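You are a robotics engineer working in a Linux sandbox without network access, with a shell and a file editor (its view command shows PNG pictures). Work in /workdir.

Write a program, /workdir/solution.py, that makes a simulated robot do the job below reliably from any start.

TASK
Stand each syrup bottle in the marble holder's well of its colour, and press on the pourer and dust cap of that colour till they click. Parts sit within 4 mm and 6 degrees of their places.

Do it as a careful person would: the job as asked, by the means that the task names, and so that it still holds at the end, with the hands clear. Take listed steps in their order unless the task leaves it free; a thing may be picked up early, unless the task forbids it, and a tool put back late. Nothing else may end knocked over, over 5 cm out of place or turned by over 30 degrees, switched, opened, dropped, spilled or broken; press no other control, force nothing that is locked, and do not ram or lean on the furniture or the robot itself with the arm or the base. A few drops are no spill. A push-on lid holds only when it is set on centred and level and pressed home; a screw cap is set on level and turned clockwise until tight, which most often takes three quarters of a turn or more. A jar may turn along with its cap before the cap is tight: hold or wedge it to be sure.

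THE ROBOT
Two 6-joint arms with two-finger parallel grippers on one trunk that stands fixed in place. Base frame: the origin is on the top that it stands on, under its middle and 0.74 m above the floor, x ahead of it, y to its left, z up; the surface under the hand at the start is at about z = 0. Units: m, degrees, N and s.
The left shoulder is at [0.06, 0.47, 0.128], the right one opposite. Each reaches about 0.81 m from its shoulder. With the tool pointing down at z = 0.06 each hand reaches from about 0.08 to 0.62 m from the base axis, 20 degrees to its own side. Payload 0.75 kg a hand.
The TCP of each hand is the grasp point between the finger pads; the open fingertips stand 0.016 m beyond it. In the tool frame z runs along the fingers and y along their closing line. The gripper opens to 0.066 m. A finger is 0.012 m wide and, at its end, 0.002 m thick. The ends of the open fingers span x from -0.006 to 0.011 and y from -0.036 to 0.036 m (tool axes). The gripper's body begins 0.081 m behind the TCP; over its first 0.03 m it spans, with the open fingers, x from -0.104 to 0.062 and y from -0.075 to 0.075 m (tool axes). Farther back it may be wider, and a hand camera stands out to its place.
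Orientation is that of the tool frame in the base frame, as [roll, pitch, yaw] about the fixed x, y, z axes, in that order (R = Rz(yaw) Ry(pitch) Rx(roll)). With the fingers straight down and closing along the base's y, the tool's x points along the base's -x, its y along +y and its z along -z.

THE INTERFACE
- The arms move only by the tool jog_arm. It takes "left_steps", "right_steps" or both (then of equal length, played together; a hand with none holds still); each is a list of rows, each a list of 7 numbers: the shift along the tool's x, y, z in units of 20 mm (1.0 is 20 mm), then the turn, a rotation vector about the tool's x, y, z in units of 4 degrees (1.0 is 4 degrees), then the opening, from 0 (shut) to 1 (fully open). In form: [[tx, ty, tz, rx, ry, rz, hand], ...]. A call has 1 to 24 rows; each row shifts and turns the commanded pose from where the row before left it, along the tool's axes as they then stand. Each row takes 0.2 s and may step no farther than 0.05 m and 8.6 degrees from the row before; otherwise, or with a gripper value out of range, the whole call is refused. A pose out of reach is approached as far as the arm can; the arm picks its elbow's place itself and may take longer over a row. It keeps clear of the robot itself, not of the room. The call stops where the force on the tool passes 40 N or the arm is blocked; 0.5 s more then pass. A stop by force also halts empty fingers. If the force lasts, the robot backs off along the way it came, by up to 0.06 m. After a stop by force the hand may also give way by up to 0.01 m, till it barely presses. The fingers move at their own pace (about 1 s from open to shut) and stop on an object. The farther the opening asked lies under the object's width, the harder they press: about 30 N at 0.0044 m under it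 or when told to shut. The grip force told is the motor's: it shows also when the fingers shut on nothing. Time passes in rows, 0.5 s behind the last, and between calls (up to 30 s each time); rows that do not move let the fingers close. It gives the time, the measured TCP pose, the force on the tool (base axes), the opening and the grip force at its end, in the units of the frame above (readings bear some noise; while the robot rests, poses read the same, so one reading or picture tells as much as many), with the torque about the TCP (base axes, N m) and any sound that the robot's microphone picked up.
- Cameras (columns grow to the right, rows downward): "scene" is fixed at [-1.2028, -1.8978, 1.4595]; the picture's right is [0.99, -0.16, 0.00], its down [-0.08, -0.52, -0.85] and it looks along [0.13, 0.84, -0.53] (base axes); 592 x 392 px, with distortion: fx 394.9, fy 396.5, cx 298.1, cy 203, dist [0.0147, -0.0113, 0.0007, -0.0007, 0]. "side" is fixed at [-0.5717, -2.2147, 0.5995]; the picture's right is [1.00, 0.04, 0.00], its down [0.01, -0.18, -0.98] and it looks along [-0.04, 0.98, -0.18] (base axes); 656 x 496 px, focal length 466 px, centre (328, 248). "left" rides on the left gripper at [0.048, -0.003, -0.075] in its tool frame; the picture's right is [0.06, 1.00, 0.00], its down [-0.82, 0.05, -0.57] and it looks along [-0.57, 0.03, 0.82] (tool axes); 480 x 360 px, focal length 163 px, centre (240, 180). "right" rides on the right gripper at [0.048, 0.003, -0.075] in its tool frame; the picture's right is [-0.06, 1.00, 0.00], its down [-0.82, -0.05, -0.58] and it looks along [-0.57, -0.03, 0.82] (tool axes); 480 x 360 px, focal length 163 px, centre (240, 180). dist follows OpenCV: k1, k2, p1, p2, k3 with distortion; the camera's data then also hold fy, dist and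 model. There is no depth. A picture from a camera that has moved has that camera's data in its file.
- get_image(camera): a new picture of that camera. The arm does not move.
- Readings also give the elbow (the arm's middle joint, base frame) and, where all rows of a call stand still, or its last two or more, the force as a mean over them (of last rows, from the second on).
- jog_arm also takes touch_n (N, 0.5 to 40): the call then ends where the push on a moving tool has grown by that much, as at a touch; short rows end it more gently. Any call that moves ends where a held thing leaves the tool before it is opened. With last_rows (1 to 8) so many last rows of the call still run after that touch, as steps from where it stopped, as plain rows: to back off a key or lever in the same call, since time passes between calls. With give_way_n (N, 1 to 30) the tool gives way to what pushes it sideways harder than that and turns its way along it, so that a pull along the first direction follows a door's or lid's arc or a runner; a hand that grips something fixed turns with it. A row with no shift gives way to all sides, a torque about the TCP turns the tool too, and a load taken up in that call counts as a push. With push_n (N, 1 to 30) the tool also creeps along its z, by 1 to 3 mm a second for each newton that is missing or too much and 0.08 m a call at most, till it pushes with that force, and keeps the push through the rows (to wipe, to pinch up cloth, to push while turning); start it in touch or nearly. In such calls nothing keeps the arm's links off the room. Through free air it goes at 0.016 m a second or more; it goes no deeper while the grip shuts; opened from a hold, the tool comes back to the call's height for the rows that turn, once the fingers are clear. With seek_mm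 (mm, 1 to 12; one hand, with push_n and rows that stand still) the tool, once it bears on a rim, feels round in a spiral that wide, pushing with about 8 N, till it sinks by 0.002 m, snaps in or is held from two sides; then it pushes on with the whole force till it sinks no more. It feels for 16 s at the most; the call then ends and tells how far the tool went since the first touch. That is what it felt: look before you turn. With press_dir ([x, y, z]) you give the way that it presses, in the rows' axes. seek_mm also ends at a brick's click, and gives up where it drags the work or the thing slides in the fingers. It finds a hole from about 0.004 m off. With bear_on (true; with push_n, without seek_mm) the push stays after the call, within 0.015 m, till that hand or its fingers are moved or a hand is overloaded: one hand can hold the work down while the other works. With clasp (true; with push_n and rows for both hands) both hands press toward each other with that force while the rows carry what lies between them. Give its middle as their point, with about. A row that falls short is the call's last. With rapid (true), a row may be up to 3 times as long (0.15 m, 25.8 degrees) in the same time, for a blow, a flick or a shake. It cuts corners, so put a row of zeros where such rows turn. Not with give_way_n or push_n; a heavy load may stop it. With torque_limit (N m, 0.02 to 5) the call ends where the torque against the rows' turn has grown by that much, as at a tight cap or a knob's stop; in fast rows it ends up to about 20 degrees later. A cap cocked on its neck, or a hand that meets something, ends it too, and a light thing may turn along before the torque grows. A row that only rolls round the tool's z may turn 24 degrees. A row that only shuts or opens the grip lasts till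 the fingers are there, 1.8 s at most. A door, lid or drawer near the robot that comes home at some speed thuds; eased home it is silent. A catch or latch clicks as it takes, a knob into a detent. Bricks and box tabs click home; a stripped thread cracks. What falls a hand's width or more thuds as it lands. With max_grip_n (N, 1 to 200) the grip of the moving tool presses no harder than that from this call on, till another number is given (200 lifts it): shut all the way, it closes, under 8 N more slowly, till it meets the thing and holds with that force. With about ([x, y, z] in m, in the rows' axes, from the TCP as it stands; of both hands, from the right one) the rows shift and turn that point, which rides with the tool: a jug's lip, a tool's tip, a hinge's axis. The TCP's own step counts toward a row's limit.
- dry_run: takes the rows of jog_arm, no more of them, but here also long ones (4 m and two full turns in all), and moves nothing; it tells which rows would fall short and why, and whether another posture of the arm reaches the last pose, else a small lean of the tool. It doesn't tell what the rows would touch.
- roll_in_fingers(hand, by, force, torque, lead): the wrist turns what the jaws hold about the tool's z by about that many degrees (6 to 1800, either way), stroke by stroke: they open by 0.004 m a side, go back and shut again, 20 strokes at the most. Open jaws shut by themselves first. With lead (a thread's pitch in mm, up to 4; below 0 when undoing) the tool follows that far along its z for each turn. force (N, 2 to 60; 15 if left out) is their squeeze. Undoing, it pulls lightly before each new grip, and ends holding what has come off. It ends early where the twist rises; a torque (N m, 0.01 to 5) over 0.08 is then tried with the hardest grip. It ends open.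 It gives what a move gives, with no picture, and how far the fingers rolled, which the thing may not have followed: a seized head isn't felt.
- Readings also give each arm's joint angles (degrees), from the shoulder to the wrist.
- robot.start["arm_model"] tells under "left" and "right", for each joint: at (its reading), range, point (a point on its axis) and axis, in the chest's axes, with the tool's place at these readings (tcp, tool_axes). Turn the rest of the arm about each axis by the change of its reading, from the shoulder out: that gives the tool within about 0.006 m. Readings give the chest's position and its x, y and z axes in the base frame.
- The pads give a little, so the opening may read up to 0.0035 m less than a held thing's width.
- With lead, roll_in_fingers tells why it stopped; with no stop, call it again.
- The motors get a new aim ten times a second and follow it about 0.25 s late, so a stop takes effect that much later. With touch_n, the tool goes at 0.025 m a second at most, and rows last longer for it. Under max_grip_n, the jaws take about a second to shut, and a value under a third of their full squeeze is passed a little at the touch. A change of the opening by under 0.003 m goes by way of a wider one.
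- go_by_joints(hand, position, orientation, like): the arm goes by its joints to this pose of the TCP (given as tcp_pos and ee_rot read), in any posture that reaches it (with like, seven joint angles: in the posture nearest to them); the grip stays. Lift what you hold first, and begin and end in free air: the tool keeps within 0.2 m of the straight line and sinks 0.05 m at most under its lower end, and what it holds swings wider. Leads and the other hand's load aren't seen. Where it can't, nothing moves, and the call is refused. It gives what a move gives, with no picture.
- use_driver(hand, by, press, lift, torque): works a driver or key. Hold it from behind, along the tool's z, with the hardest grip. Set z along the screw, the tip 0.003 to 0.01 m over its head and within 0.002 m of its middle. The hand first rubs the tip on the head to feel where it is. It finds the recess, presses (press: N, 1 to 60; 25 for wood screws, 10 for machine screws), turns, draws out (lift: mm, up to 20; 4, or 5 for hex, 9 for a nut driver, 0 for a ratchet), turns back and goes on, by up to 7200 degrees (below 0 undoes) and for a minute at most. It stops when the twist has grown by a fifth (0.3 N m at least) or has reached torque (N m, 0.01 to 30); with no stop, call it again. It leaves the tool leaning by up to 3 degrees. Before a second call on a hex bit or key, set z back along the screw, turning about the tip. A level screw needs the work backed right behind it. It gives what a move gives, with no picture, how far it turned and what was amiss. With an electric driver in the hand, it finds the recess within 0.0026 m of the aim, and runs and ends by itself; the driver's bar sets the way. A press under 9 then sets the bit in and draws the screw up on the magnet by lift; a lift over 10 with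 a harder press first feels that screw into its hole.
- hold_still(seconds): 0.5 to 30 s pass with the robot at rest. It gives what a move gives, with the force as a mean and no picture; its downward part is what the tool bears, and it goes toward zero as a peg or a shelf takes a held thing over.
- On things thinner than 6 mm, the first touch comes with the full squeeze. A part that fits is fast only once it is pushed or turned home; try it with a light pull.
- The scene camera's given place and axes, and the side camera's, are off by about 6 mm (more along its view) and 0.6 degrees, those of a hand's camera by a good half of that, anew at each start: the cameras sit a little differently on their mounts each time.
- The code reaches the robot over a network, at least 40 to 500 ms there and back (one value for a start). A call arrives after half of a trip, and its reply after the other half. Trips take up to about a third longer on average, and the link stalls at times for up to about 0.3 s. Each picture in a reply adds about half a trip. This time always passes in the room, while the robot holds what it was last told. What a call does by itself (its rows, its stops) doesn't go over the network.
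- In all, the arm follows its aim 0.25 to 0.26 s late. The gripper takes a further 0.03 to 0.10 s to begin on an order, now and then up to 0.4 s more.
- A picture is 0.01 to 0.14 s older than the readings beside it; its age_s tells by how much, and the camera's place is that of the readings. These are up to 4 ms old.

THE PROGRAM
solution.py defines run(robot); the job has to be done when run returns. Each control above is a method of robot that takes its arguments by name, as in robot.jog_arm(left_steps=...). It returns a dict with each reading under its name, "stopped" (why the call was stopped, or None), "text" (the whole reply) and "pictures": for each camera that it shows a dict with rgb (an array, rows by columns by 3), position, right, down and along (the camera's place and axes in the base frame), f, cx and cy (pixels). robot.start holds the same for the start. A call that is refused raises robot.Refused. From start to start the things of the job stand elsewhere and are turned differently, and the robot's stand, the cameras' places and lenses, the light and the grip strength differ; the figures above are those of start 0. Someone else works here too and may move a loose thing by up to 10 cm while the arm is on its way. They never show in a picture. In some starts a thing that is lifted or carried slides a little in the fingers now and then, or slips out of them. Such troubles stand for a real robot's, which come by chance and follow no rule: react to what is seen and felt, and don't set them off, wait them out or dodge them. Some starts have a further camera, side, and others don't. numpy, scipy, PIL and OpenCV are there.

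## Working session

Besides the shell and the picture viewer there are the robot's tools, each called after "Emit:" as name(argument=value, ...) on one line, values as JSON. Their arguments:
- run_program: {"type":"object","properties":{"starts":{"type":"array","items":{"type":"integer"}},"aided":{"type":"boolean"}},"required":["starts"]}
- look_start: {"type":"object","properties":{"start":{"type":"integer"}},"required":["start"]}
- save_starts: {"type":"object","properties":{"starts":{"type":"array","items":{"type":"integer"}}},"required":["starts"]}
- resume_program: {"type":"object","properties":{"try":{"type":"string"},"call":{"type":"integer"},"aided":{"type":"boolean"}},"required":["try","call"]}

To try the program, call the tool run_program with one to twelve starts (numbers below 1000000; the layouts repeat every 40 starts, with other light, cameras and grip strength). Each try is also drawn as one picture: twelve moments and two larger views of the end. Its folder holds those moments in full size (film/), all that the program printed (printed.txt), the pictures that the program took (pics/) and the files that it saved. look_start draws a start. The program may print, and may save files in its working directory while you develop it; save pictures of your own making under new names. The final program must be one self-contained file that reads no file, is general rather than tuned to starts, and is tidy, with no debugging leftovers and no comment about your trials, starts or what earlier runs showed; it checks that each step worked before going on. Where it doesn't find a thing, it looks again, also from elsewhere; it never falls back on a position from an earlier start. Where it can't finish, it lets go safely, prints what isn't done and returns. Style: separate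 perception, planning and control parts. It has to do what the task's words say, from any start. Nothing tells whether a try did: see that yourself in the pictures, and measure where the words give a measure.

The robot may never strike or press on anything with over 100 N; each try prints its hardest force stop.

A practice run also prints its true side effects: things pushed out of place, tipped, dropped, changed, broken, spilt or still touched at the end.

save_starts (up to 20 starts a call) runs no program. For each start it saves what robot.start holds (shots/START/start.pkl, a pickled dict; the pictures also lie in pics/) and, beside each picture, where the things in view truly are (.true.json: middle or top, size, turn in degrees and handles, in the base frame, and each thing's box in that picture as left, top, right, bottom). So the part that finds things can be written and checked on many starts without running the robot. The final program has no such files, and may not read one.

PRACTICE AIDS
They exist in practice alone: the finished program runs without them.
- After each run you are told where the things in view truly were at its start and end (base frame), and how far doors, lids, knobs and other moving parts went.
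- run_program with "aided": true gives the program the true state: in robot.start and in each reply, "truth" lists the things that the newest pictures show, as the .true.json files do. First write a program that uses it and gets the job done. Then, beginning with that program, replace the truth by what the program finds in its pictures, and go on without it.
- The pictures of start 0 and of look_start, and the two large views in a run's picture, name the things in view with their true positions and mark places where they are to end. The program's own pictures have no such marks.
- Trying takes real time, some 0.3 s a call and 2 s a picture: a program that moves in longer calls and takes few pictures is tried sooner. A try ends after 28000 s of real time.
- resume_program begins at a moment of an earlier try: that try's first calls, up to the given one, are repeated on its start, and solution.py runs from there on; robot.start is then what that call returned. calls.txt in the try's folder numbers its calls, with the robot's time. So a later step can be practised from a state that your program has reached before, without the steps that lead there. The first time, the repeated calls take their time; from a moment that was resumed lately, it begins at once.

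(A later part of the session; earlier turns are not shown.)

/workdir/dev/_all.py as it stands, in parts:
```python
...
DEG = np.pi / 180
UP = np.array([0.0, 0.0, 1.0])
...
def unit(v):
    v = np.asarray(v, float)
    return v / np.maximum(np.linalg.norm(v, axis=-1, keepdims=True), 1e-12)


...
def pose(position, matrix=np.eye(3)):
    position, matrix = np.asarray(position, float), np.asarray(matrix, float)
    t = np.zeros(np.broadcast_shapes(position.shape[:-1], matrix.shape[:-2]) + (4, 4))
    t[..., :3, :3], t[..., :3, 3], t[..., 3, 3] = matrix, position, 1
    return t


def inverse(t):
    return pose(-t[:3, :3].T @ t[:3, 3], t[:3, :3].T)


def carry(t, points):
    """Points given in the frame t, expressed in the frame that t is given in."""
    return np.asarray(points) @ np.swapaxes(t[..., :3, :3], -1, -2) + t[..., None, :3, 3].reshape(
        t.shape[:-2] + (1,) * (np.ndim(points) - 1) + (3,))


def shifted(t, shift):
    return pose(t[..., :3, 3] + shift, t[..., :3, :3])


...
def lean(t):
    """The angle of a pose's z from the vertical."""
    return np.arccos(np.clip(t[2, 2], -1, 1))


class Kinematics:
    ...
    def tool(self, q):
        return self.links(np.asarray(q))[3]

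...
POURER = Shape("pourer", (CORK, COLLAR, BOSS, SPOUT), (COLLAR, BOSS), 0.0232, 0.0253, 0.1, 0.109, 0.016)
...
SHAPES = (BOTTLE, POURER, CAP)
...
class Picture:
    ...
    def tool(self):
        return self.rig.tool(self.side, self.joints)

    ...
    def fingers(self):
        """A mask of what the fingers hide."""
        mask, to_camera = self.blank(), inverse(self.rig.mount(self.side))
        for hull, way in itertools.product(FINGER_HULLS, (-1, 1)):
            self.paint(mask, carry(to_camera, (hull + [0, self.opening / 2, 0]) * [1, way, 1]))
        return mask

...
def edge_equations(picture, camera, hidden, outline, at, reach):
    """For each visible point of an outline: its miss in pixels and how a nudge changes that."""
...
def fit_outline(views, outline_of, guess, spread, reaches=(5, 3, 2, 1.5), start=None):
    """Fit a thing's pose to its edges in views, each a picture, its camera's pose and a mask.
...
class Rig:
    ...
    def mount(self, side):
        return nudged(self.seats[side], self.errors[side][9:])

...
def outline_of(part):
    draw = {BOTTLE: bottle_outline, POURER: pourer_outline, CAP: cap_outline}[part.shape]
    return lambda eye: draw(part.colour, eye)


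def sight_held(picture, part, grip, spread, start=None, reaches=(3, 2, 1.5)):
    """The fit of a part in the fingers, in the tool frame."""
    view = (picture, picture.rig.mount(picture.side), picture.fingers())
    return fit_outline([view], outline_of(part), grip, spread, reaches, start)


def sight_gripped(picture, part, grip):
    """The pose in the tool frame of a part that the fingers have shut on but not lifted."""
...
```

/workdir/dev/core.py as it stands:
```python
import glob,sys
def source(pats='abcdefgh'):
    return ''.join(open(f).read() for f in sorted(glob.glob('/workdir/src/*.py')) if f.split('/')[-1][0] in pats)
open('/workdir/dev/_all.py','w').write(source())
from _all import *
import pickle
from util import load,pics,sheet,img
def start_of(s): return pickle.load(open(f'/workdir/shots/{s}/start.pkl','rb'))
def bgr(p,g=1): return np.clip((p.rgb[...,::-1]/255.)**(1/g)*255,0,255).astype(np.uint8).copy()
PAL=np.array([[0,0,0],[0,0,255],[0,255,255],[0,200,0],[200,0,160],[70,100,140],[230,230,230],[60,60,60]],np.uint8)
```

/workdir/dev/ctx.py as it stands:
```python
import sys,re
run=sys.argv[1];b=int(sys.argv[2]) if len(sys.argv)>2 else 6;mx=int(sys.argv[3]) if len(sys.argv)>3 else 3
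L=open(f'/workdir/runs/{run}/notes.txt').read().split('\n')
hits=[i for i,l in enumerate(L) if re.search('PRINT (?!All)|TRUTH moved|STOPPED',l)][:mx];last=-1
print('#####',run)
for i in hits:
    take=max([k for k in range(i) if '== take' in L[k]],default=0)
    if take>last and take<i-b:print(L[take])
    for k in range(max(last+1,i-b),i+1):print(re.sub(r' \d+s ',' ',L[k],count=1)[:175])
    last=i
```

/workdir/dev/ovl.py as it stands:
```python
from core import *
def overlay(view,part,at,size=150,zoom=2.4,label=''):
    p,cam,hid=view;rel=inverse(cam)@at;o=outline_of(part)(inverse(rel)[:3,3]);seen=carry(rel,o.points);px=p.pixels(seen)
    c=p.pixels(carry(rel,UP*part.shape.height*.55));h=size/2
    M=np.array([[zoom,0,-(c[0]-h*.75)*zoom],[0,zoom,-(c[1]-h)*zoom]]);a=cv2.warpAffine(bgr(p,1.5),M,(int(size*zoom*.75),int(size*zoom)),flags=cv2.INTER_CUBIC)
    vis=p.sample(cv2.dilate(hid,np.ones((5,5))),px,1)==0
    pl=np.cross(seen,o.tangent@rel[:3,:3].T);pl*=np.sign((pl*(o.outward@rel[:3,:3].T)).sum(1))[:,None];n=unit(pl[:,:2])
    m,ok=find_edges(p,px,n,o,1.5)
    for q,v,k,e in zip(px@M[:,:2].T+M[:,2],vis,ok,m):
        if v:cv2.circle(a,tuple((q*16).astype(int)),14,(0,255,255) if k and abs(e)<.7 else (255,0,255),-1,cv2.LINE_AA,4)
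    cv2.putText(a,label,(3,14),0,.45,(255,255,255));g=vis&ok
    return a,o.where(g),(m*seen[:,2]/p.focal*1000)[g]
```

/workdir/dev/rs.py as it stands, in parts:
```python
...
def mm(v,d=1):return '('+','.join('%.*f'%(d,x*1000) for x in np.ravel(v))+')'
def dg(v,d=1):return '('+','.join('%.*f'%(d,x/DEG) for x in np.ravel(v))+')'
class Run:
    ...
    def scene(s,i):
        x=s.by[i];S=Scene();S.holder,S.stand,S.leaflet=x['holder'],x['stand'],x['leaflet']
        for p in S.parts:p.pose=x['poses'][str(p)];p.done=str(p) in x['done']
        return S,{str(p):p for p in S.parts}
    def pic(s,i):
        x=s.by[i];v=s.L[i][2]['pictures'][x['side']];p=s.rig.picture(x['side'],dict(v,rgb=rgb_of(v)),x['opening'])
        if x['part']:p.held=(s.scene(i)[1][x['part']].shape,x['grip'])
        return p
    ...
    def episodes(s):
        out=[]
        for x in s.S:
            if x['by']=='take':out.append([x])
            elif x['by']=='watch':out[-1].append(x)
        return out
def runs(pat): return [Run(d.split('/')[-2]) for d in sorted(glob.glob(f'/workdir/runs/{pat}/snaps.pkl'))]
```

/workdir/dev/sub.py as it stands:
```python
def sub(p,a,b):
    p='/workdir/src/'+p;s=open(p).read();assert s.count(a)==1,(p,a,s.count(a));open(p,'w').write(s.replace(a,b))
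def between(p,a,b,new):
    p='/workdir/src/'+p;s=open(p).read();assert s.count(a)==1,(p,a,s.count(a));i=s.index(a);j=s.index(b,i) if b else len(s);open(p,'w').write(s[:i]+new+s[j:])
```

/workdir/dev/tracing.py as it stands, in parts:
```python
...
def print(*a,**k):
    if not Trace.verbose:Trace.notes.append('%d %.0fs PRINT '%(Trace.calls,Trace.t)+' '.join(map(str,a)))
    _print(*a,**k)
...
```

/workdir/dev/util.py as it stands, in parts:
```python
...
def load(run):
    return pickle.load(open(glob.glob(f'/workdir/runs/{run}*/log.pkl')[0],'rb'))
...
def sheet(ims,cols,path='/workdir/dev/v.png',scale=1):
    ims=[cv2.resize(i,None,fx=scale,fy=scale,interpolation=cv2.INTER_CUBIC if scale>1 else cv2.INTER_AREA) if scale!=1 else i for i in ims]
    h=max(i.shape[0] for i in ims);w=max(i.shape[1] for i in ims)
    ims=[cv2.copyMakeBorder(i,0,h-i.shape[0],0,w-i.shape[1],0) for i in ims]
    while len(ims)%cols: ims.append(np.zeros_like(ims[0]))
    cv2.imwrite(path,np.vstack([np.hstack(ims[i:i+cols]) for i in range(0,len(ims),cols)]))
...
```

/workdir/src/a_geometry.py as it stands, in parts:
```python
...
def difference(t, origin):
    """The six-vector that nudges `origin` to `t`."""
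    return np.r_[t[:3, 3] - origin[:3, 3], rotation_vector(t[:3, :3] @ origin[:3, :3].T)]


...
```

View /workdir/dev/v.png

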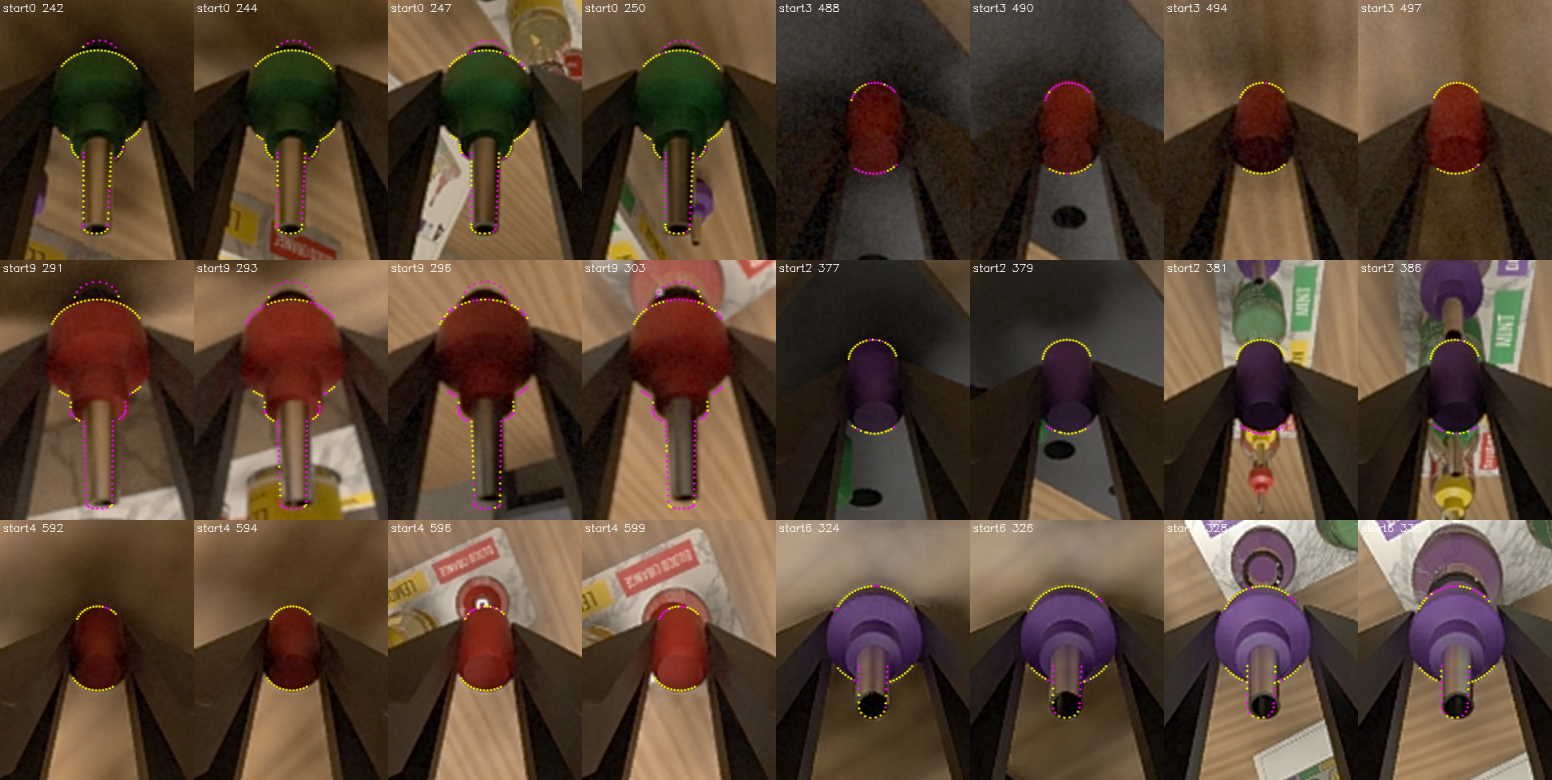

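```bash
cd /workdir/dev && cat > shp.py <<'E'
from rs import *
import _all as M
from ovl import overlay
D=[]
for R in runs('014*'):
    for ep in R.episodes():
        part=R.scene(ep[0]['i'])[1][ep[0]['about']]
        if part.shape is not POURER or len(ep)<2 or lean(ep[0]['poses'][str(part)])>.3:continue
        p0=R.pic(ep[0]['i']);g=inverse(p0.tool)@ep[0]['poses'][str(part)];g=shifted(g,-carry(g,UP*part.shape.hold)*[0,1,0])
        D.append((part,g,[R.pic(x['i']) for x in ep[:3]]))
pickle.dump(D,open('/tmp/shp.pkl','wb'));print(len(D))
def setp(v):
    M.CORK=((0.0,v[0]),(0.016,0.0075));M.COLLAR=((v[1],v[2]),(v[3],v[2]),(0.031,v[4]));M.BOSS=((0.031,v[5]),(v[6],v[5]));M.SPOUT=((v[6],v[7]),(0.062,v[8]))
def score(v,verbose=False):
    setp(v);tot=0;res={}
    for part,g,P in D[::2]:
        up=P[0].tool[2,:3];ahead=np.cross(up,[0,1,0]);ways=[np.r_[.0015*ahead,0,0,0],np.r_[.0005*up,0,0,0],[0,.0005,0,0,0,0]]+[1*DEG*np.r_[np.cross(a,-.023*g[:3,2]),a] for a in np.eye(3)]
        V=[(p,p.rig.mount(p.side),p.fingers()) for p in P[1:3]]
        f=fit_outline(V,outline_of(part),g,np.transpose(ways)@ways,(3,2));tot+=0
        for view in V:
            o=outline_of(part)(carry(inverse(f.pose),view[1][:3,3]));rows,miss,n=edge_equations(view[0],view[1],cv2.dilate(view[2],np.ones((5,5))),o,f.pose,2.5)
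            tot+=np.exp(-.5*(miss/.5)**2).sum()/n
    return tot/len(D[::2])/2
v=np.array([.005,.016,.0131,.0285,.0071,.0065,.040,.003,.0025]);st=np.array([.001,.0004,.0002,.0005,.002,.0002,.0005,.0002,.0002]);best=score(v);print(best)
for r in range(3):
    for i in range(len(v)):
        for w in(1,-1):
            imp=False
            while True:
                u=v.copy();u[i]+=w*st[i];s=score(u)
                if s>best:best,v,imp=s,u,True
                else:break
            if imp:break
    st*=.6;print(best,v*1000,flush=True)
E
OMP_NUM_THREADS=1 python shp.py
```

```text
50
0.5030048063724416
0.6525427621822476 [ 6.  15.2 13.1 28.   7.1  6.9 40.   4.   2.7]
0.6778917513856391 [ 6.   15.68 13.1  28.    8.3   6.78 40.    3.76  2.7 ]
0.6784475265659219 [ 6.   15.54 13.1  28.    8.3   6.78 40.    3.76  2.7 ]
```

```bash
cd /workdir/dev && python - <<'E'
from sub import *
between('a_geometry.py','CORK = ','THIMBLE','''CORK = ((0.0, 0.006), (0.0157, 0.0075))
COLLAR = ((0.0157, 0.0131), (0.028, 0.0131), (0.031, 0.0083))
BOSS = ((0.031, 0.0068), (0.040, 0.0068))
SPOUT = ((0.040, 0.0037), (0.062, 0.0027))
''')
E
python - <<'E'
from rs import *
from ovl import overlay
D=pickle.load(open('/tmp/shp.pkl','rb'));out=[]
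for part,g,P in D[::4][:12]:
    part.shape=POURER;p=P[1];f=sight_gripped(P[0],part,g)
    a,_,_=overlay((p,p.rig.mount(p.side),p.fingers()),part,f,size=120,zoom=3.6,label=mm(carry(f,UP*.023)-carry(g,UP*.023))+dg(difference(f,g)[3:5]));out.append(a)
sheet(out,6,scale=.8)
E
```

```text
(no output)
```

View /workdir/dev/v.png

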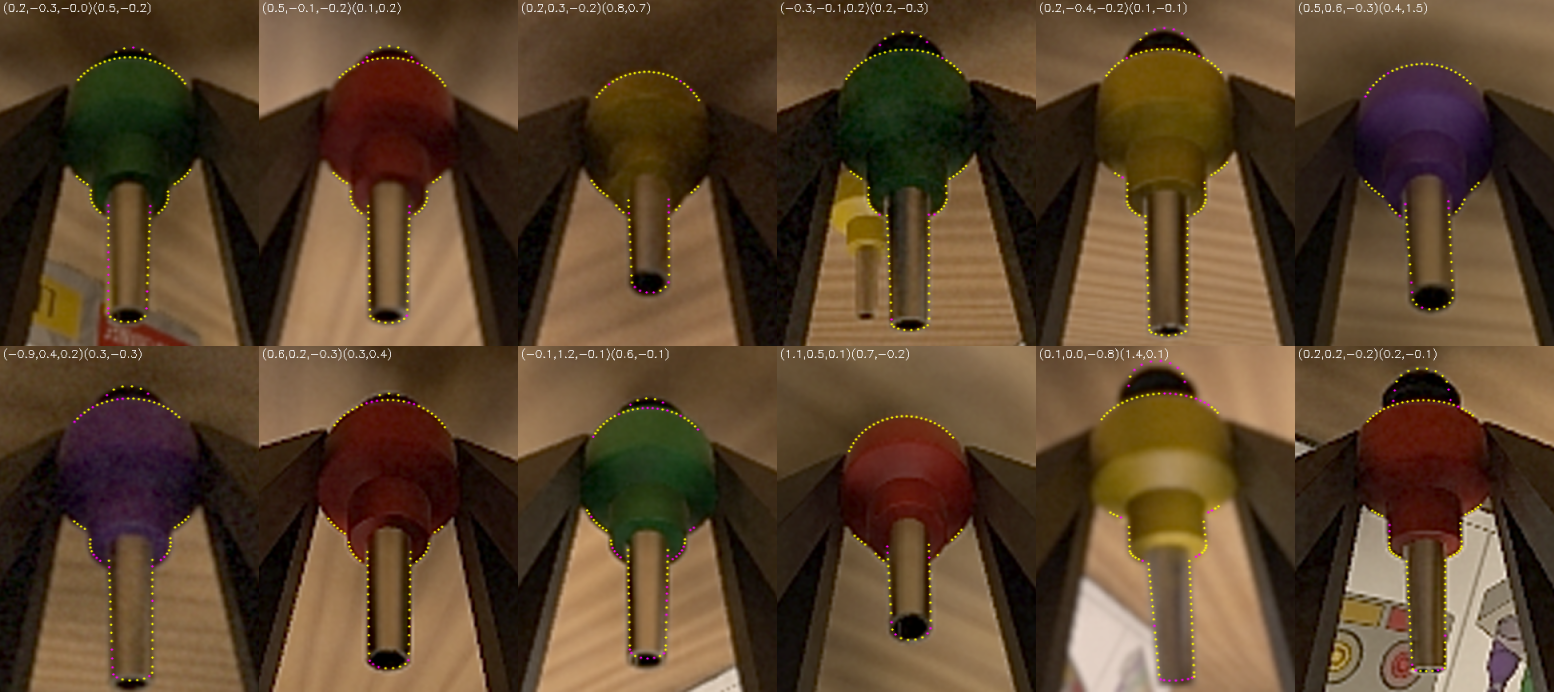

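```bash
cd /workdir/dev && cat > held.py <<'E'
from rs import *
def dataset(pat):
    D=[]
    for R in runs(pat):
        for ep in R.episodes():
            part=R.scene(ep[0]['i'])[1][ep[0]['about']];at=ep[0]['poses'][str(part)]
            if len(ep)<2 or ep[1]['opening']<.005:continue
            p0=R.pic(ep[0]['i']);g=inverse(p0.tool)@at;g=shifted(g,-carry(g,UP*part.shape.hold)*[0,1,0])
            D.append((R.name[4:]+':%d'%ep[0]['i'],part,g,[R.pic(x['i']) for x in ep[:4]]))
    return D
if __name__=='__main__':
  D=dataset('014*');res={s:[] for s in SHAPES}
  for name,part,g,P in D:
    g0=sight_gripped(P[0],part,g);sh=part.shape
    for p in P[1:3]:
        swing=np.cross([0,1,0],-sh.hold*g0[:3,2]);down=unit(-p.tool[2,:3]*[1,0,1])
        ways=np.array([np.r_[.003*down,0,0,0],2*DEG*np.r_[swing,0,1,0],1*DEG*np.r_[np.cross([1,0,0],-sh.hold*g0[:3,2]),1,0,0]]);C=ways.T@ways+np.diag([.0003,.0003,.0003,.1*DEG,.1*DEG,.1*DEG])**2
        f=sight_held(p,part,g0,C);k=sight_held(p,part,g0,[1e-5]*6,reaches=(2,));d=(carry(f.pose,UP*sh.hold)-carry(g0,UP*sh.hold));foot=f.pose[:3,3]-g0[:3,3];ahead=np.cross(down,[0,1,0])
        res[sh].append([d@down*1000,d@ahead*1000,foot@ahead*1000,foot[1]*1000,difference(f.pose,g0)[4]/DEG,f.quality,k.quality,f.quality-k.quality])
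        v=res[sh][-1]
        if abs(v[0])>1.5 or abs(v[2])>1.5 or v[5]<.55:print(name,part,np.round(v,2))
  for sh,v in res.items():print(sh.name,len(v));print(np.percentile(v,[0,5,50,95,100],axis=0))
E
OMP_NUM_THREADS=1 python held.py
```

```text
start0:77 red bottle [-0.12 -0.07  1.99  0.12 -1.03  0.78  0.77  0.01]
start0:77 red bottle [-0.11 -0.01  3.1  -0.1  -1.55  0.82  0.78  0.03]
start0:473 green pourer [-1.6   0.2   0.18 -0.    0.6   0.83  0.81  0.02]
start1:75 red bottle [-0.05 -0.01  1.94  0.57 -0.97  0.84  0.82  0.03]
start1:106 yellow bottle [ 0.04  0.06  1.64  0.28 -0.79  0.92  0.91  0.01]
start1:106 yellow bottle [ 0.11  0.07  1.92  0.2  -0.92  0.89  0.86  0.03]
start10:77 yellow bottle [-0.18 -0.03  2.72 -0.25 -1.37  0.83  0.78  0.05]
start10:110 red bottle [-0.31 -0.15  3.3  -1.74 -1.72  0.79  0.81 -0.02]
start10:143 green bottle [ 0.2  -0.12  1.95  1.53 -1.03  0.84  0.61  0.23]
start11:79 purple bottle [-0.3   0.07  3.35 -2.48 -1.64  0.77  0.75  0.02]
start11:164 yellow bottle [-0.13 -0.13  1.53 -0.32 -0.83  0.75  0.73  0.02]
start11:240 green bottle [ 0.42  0.   -0.01 -0.13 -0.13  0.05  0.05  0.  ]
start11:240 green bottle [ 0.58 -0.01 -0.24  0.01  0.12  0.02  0.    0.02]
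start12:153 yellow bottle [-0.05  0.05  1.77 -0.47 -0.86  0.93  0.9   0.03]
start12:153 yellow bottle [-0.14  0.11  3.36 -1.06 -1.62  0.88  0.78  0.1 ]
start3:82 red bottle [-0.29 -0.12  2.14 -0.   -1.13  0.84  0.86 -0.02]
start3:82 red bottle [-0.36  0.02  4.89  0.24 -2.43  0.93  0.82  0.11]
start4:79 yellow bottle [-0.3  -0.18  1.96 -0.7  -1.07  0.87  0.83  0.04]
start4:121 green bottle [-0.43 -0.17  2.04 -0.24 -1.1   0.84  0.81  0.03]
start4:162 red bottle [-0.39 -0.09  1.99 -0.06 -1.04  0.76  0.78 -0.02]
start6:246 yellow bottle [-0.06  0.09  1.6  -0.64 -0.75  0.76  0.77 -0.01]
start7:111 red bottle [-0.31 -0.08  2.54  0.07 -1.31  0.77  0.77 -0.  ]
start7:143 green bottle [-0.22 -0.03  1.83 -0.61 -0.93  0.77  0.72  0.04]
start9:77 yellow bottle [ 0.14 -0.02  1.65  0.57 -0.83  0.89  0.78  0.11]
start9:77 yellow bottle [-0.03 -0.06  1.93  0.69 -0.99  0.84  0.83  0.01]
start9:178 purple bottle [ 0.57  0.03  1.58 -0.25 -0.77  0.67  0.6   0.07]
bottle 99
[[-1.49 -0.33 -1.08 -2.5  -2.43  0.02  0.   -0.06]
 [-0.33 -0.21 -0.54 -1.11 -1.39  0.67  0.54 -0.02]
 [-0.09 -0.08  0.75  0.03 -0.41  0.83  0.8   0.02]
 [ 0.44  0.08  2.76  1.07  0.17  0.93  0.93  0.12]
 [ 1.41  0.17  4.89  1.96  0.4   1.    0.98  0.4 ]]
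pourer 104
[[-1.6  -0.27 -1.31 -0.5  -2.61  0.73  0.42 -0.07]
 [-0.39 -0.19 -0.27 -0.29 -1.58  0.78  0.67 -0.01]
 [-0.12 -0.05  0.11  0.01 -0.36  0.89  0.84  0.04]
 [ 0.19  0.17  0.79  0.3   0.61  0.96  0.95  0.21]
 [ 0.82  0.32  1.04  0.89  3.26  0.98  0.97  0.42]]
dust cap 112
[[-0.68 -0.14 -0.61 -0.31 -0.88  0.77  0.   -0.06]
 [-0.33 -0.07 -0.39 -0.18 -0.67  0.89  0.65 -0.  ]
 [ 0.   -0.01 -0.05  0.01  0.11  1.    0.98  0.  ]
 [ 0.65  0.04  0.23  0.23  1.19  1.    1.    0.3 ]
 [ 1.29  0.08  0.28  0.31  2.06  1.    1.    1.  ]]
```

```bash
cd /workdir && sed -n '/== take green bottle/,$p' runs/014_start11/notes.txt | head -48 | cut -c1-160 | sed -E 's/ [0-9]+s / /'; python dev/ctx.py 014_start6 4 1; python dev/ctx.py 014_start10 6 2;  python dev/ctx.py 014_start7 5 6 | tail -32;
```

```text
101 == take green bottle left at (474,426,124) slope 10
104  recognise green bottle q0.87/78 e(4,-2,0)
108  settled in 4 (-0.0,0.7,0.3)
109  recognise green bottle q0.88/78 e(3,-2,3)
109  measure green bottle 2 q0.90/154 d(-1.2,0.3,3.1) e(2,-2,3)
113  lowered in 4 (0.2,1.1,-0.6) 
115  gripped hold(2.5,-0.0,7.8) ax(-9.7,-0.0) -> hold(2.9,0.2,7.7) ax(-9.3,-0.2) w 24.3 e(3,-1,3)
117  held hold(2.9,0.2,7.7) ax(-9.3,-0.2) q0.84/63 w 24.3 e(2,-2,4) lean 0 T0
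118 heard thud
119 STOPPED stopped in row 1 (left hand): the held thing left the tool; the commanded pose is now the measured one
119 PRINT Trying again: the left arm was stopped: stopped in row 1 (left hand): the held thing left the tool; the commanded pose is now the measured one.
151 round rb:e(2,-1,-2) rp:e(-3,-0,1) rd:e(-3,1,3) yb:e(1,-0,-1) yp:e(-3,-1,2) yd:e(-2,1,1) gb:e(4,-2,3)L gp:e(-3,-0,3) gd:e(-2,1,2) pp:e(-2,-0,1) pd:e(-3,
151 == take yellow bottle left at (394,233,123) slope 10
155  recognise yellow bottle q0.95/78 e(1,-2,-0)
157  settled in 2 (0.1,-0.4,-1.0)
158  recognise yellow bottle q0.85/78 e(1,-1,1)
158  measure yellow bottle 2 q0.90/156 d(-0.3,0.3,0.8) e(1,-1,1)
162  lowered in 4 (0.7,0.9,0.0) 
164  gripped hold(2.3,-0.0,7.8) ax(-9.7,0.3) -> hold(1.9,0.3,7.8) ax(-9.0,1.1) w 23.7 e(2,-2,1)
166  held hold(1.9,0.3,7.8) ax(-9.0,1.1) q0.75/60 w 23.7 e(1,-2,0) lean 1 T0
168 carried final (305,70,137) slope 9 q (-60,17,85,5,69,1)
169  held hold(1.9,0.3,7.8) ax(-9.0,1.1) q0.75/60 w 23.7 e(-1,-1,-1) lean 1 T1
169  holder 1 q0.94/173 d(-0.2,0.4,0.1) (0.3,-0.1,0.0)
171  settled in 2 (0.3,-0.0,0.4)
172  held hold(1.9,0.3,7.8) ax(-9.0,1.1) q0.82/60 w 23.7 e(-1,-1,-0) lean 0 T1
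172  holder 2 q0.94/341 d(-0.2,0.6,0.0) (0.5,-0.1,0.0)
175  settled in 3 (0.6,-0.1,-0.6)
176  held hold(1.9,0.3,7.8) ax(-9.0,1.1) q0.80/60 w 23.7 e(-1,-1,-0) lean 1 T1
176  holder 2 q0.94/339 d(-0.3,0.5,0.2) (0.4,-0.0,0.0)
178  settled in 2 (-0.0,0.3,1.1)
179  held hold(1.9,0.3,7.8) ax(-9.0,1.1) q0.80/60 w 23.7 e(-0,-1,-0) lean 0 T1
179  holder 2 q0.94/339 d(-0.2,0.5,0.1) (0.4,-0.0,0.0)
179  over TRUE(-0,1,41) tilt 1
186  lowered in 7 (0.5,0.6,1.4) TRUE(-0,1,1) tilt 1
187  bear 4 (0.3,0.9,-0.3) TRUE(-0,1,0) tilt 0
190  released TRUE(-0,1,0) tilt 0
191 == take red bottle left at (366,325,123) slope 10
194  recognise red bottle q0.91/78 e(3,-2,-1)
196  settled in 2 (-0.3,0.3,-0.1)
197  recognise red bottle q0.90/78 e(1,-1,3)
197  measure red bottle 2 q0.88/156 d(-1.0,0.5,2.7) e(2,-1,2)
202  lowered in 5 (-0.5,2.2,-0.1) 
204  gripped hold(1.2,0.0,7.7) ax(-9.9,0.2) -> hold(1.2,0.2,7.5) ax(-9.9,0.6) w 24.4 e(2,-1,2)
206  held hold(1.2,0.2,7.5) ax(-9.9,0.6) q0.89/65 w 24.4 e(2,-0,2) lean 0 T1
207 carried final (380,72,137) slope 10 q (-52,25,73,3,73,9)
208  held hold(1.2,0.2,7.5) ax(-9.9,0.6) q0.80/65 w 24.4 e(-1,-0,1) lean 1 T1
208  holder 1 q0.97/97 d(0.5,-0.3,-0.9) (0.1,-0.4,0.2)
213  settled in 5 (-0.4,0.4,-1.5)
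##### 014_start6
138 263s == take purple bottle left at (256,453,124) slope 10
144  recognise purple bottle q0.83/78 e(-1,1,3)
144  measure purple bottle 2 q0.81/154 d(-0.3,0.4,1.3) e(-0,-0,1)
151  lowered in 7 (0.1,0.0,0.8) 
153  gripped hold(3.9,-0.0,9.3) ax(-10.2,-0.1) -> hold(4.9,-0.2,9.2) ax(-9.9,0.0) w 23.7 e(-1,-0,1)
155 PRINT Trying again: the purple bottle has left the fingers.
##### 014_start10
262  lowered in 4 (0.8,0.3,1.0) TRUE(0,0,1) tilt 0
263  bear 6 (0.6,0.4,0.9) TRUE(0,0,1) tilt 0
264 heard snap
264  bear 10 (0.5,0.5,0.2) TRUE(0,0,-1) tilt 0
267  released TRUE(0,0,-1) tilt 0
268 == take yellow pourer left at (412,-21,33) slope 18
271 PRINT Trying again: the left arm fell short.
273 PRINT While drawing back, the left arm cannot reach that far.
202  holder 2 q0.90/83 d(-0.5,0.1,-0.2) (-0.3,0.1,0.2)
202  over TRUE(2,-3,42) tilt 2
205  lowered in 3 (2.1,-2.3,26.8) TRUE(3,-3,28) tilt 1
206  bear 6.0 (0.6,1.8,26.2) TRUE(2,-1,27) tilt 3
206 PRINT The purple bottle did not go in; lining it up again.
279 469s == take yellow pourer right at (410,-100,33) slope 26
291  gripped hold(2.8,-0.0,8.4) ax(-25.8,0.1) -> hold(3.0,0.2,8.3) ax(-25.5,0.8) w 25.5 e(0,2,-1)
293  held hold(3.0,0.2,8.3) ax(-25.5,0.8) q0.63/70 w 25.5 e(1,1,-1) lean 1 T1
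295 carried final (270,90,155) slope 26 q (69,34,59,0,62,-5)
296  held hold(3.0,0.2,8.3) ax(-25.5,0.8) q0.47/70 w 25.5 e(-1,2,-1) lean 0 T1
296  measure yellow bottle 1 q0.94/80 d(-0.5,1.7,0.4) e(-1,0,-0)
302 PRINT Trying again: the right arm does not come to its place.
349 592s == take purple pourer right at (448,-295,21) slope 35
371  held hold(3.3,-0.2,7.6) ax(-48.3,-0.6) q0.53/75 w 25.5 e(0,1,1) lean 0 T7
371  measure purple bottle 2 q0.81/142 d(0.5,-0.7,1.0) e(-1,-1,0)
371  over TRUE(-2,-1,26) tilt 7
373  lowered in 2 (0.8,2.0,14.8) TRUE(-2,-1,16) tilt 5
374  bear 6.0 (-0.5,-1.0,13.8) TRUE(-2,-1,15) tilt 9
374 PRINT The purple pourer did not go in; lining it up again.
383  bear 10 (0.2,-0.7,5.5) TRUE(3,4,5) tilt 22
384  bear 14 (-0.1,-0.4,4.7) TRUE(3,4,5) tilt 21
385  bear 18 (-0.8,-2.5,1.5) TRUE(2,1,4) tilt 15
386 heard snap
386  bear 22 (-1.8,-4.7,-4.3) TRUE(-3,-4,-1) tilt 3
388 TRUTH moved purple pourer [0.295, -0.065, 0.155] [0.3, -0.058, 0.154] 0
424 704s == take green dust cap right at (373,-212,53) slope 18
443  held hold(3.1,-0.2,8.3) ax(-17.9,0.1) q0.97/37 w 14.3 e(-1,-0,1) lean 0 T0
443  measure green pourer 2 q0.82/159 d(1.3,1.9,-2.5) e(0,2,-2)
443  over TRUE(0,3,32) tilt 0
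445  lowered in 2 (-0.5,0.5,24.9) TRUE(0,4,21) tilt 1
446  bear 6.0 (-2.7,-3.6,22.5) TRUE(-1,0,19) tilt 1
446 PRINT The green dust cap did not go in; lining it up again.
```

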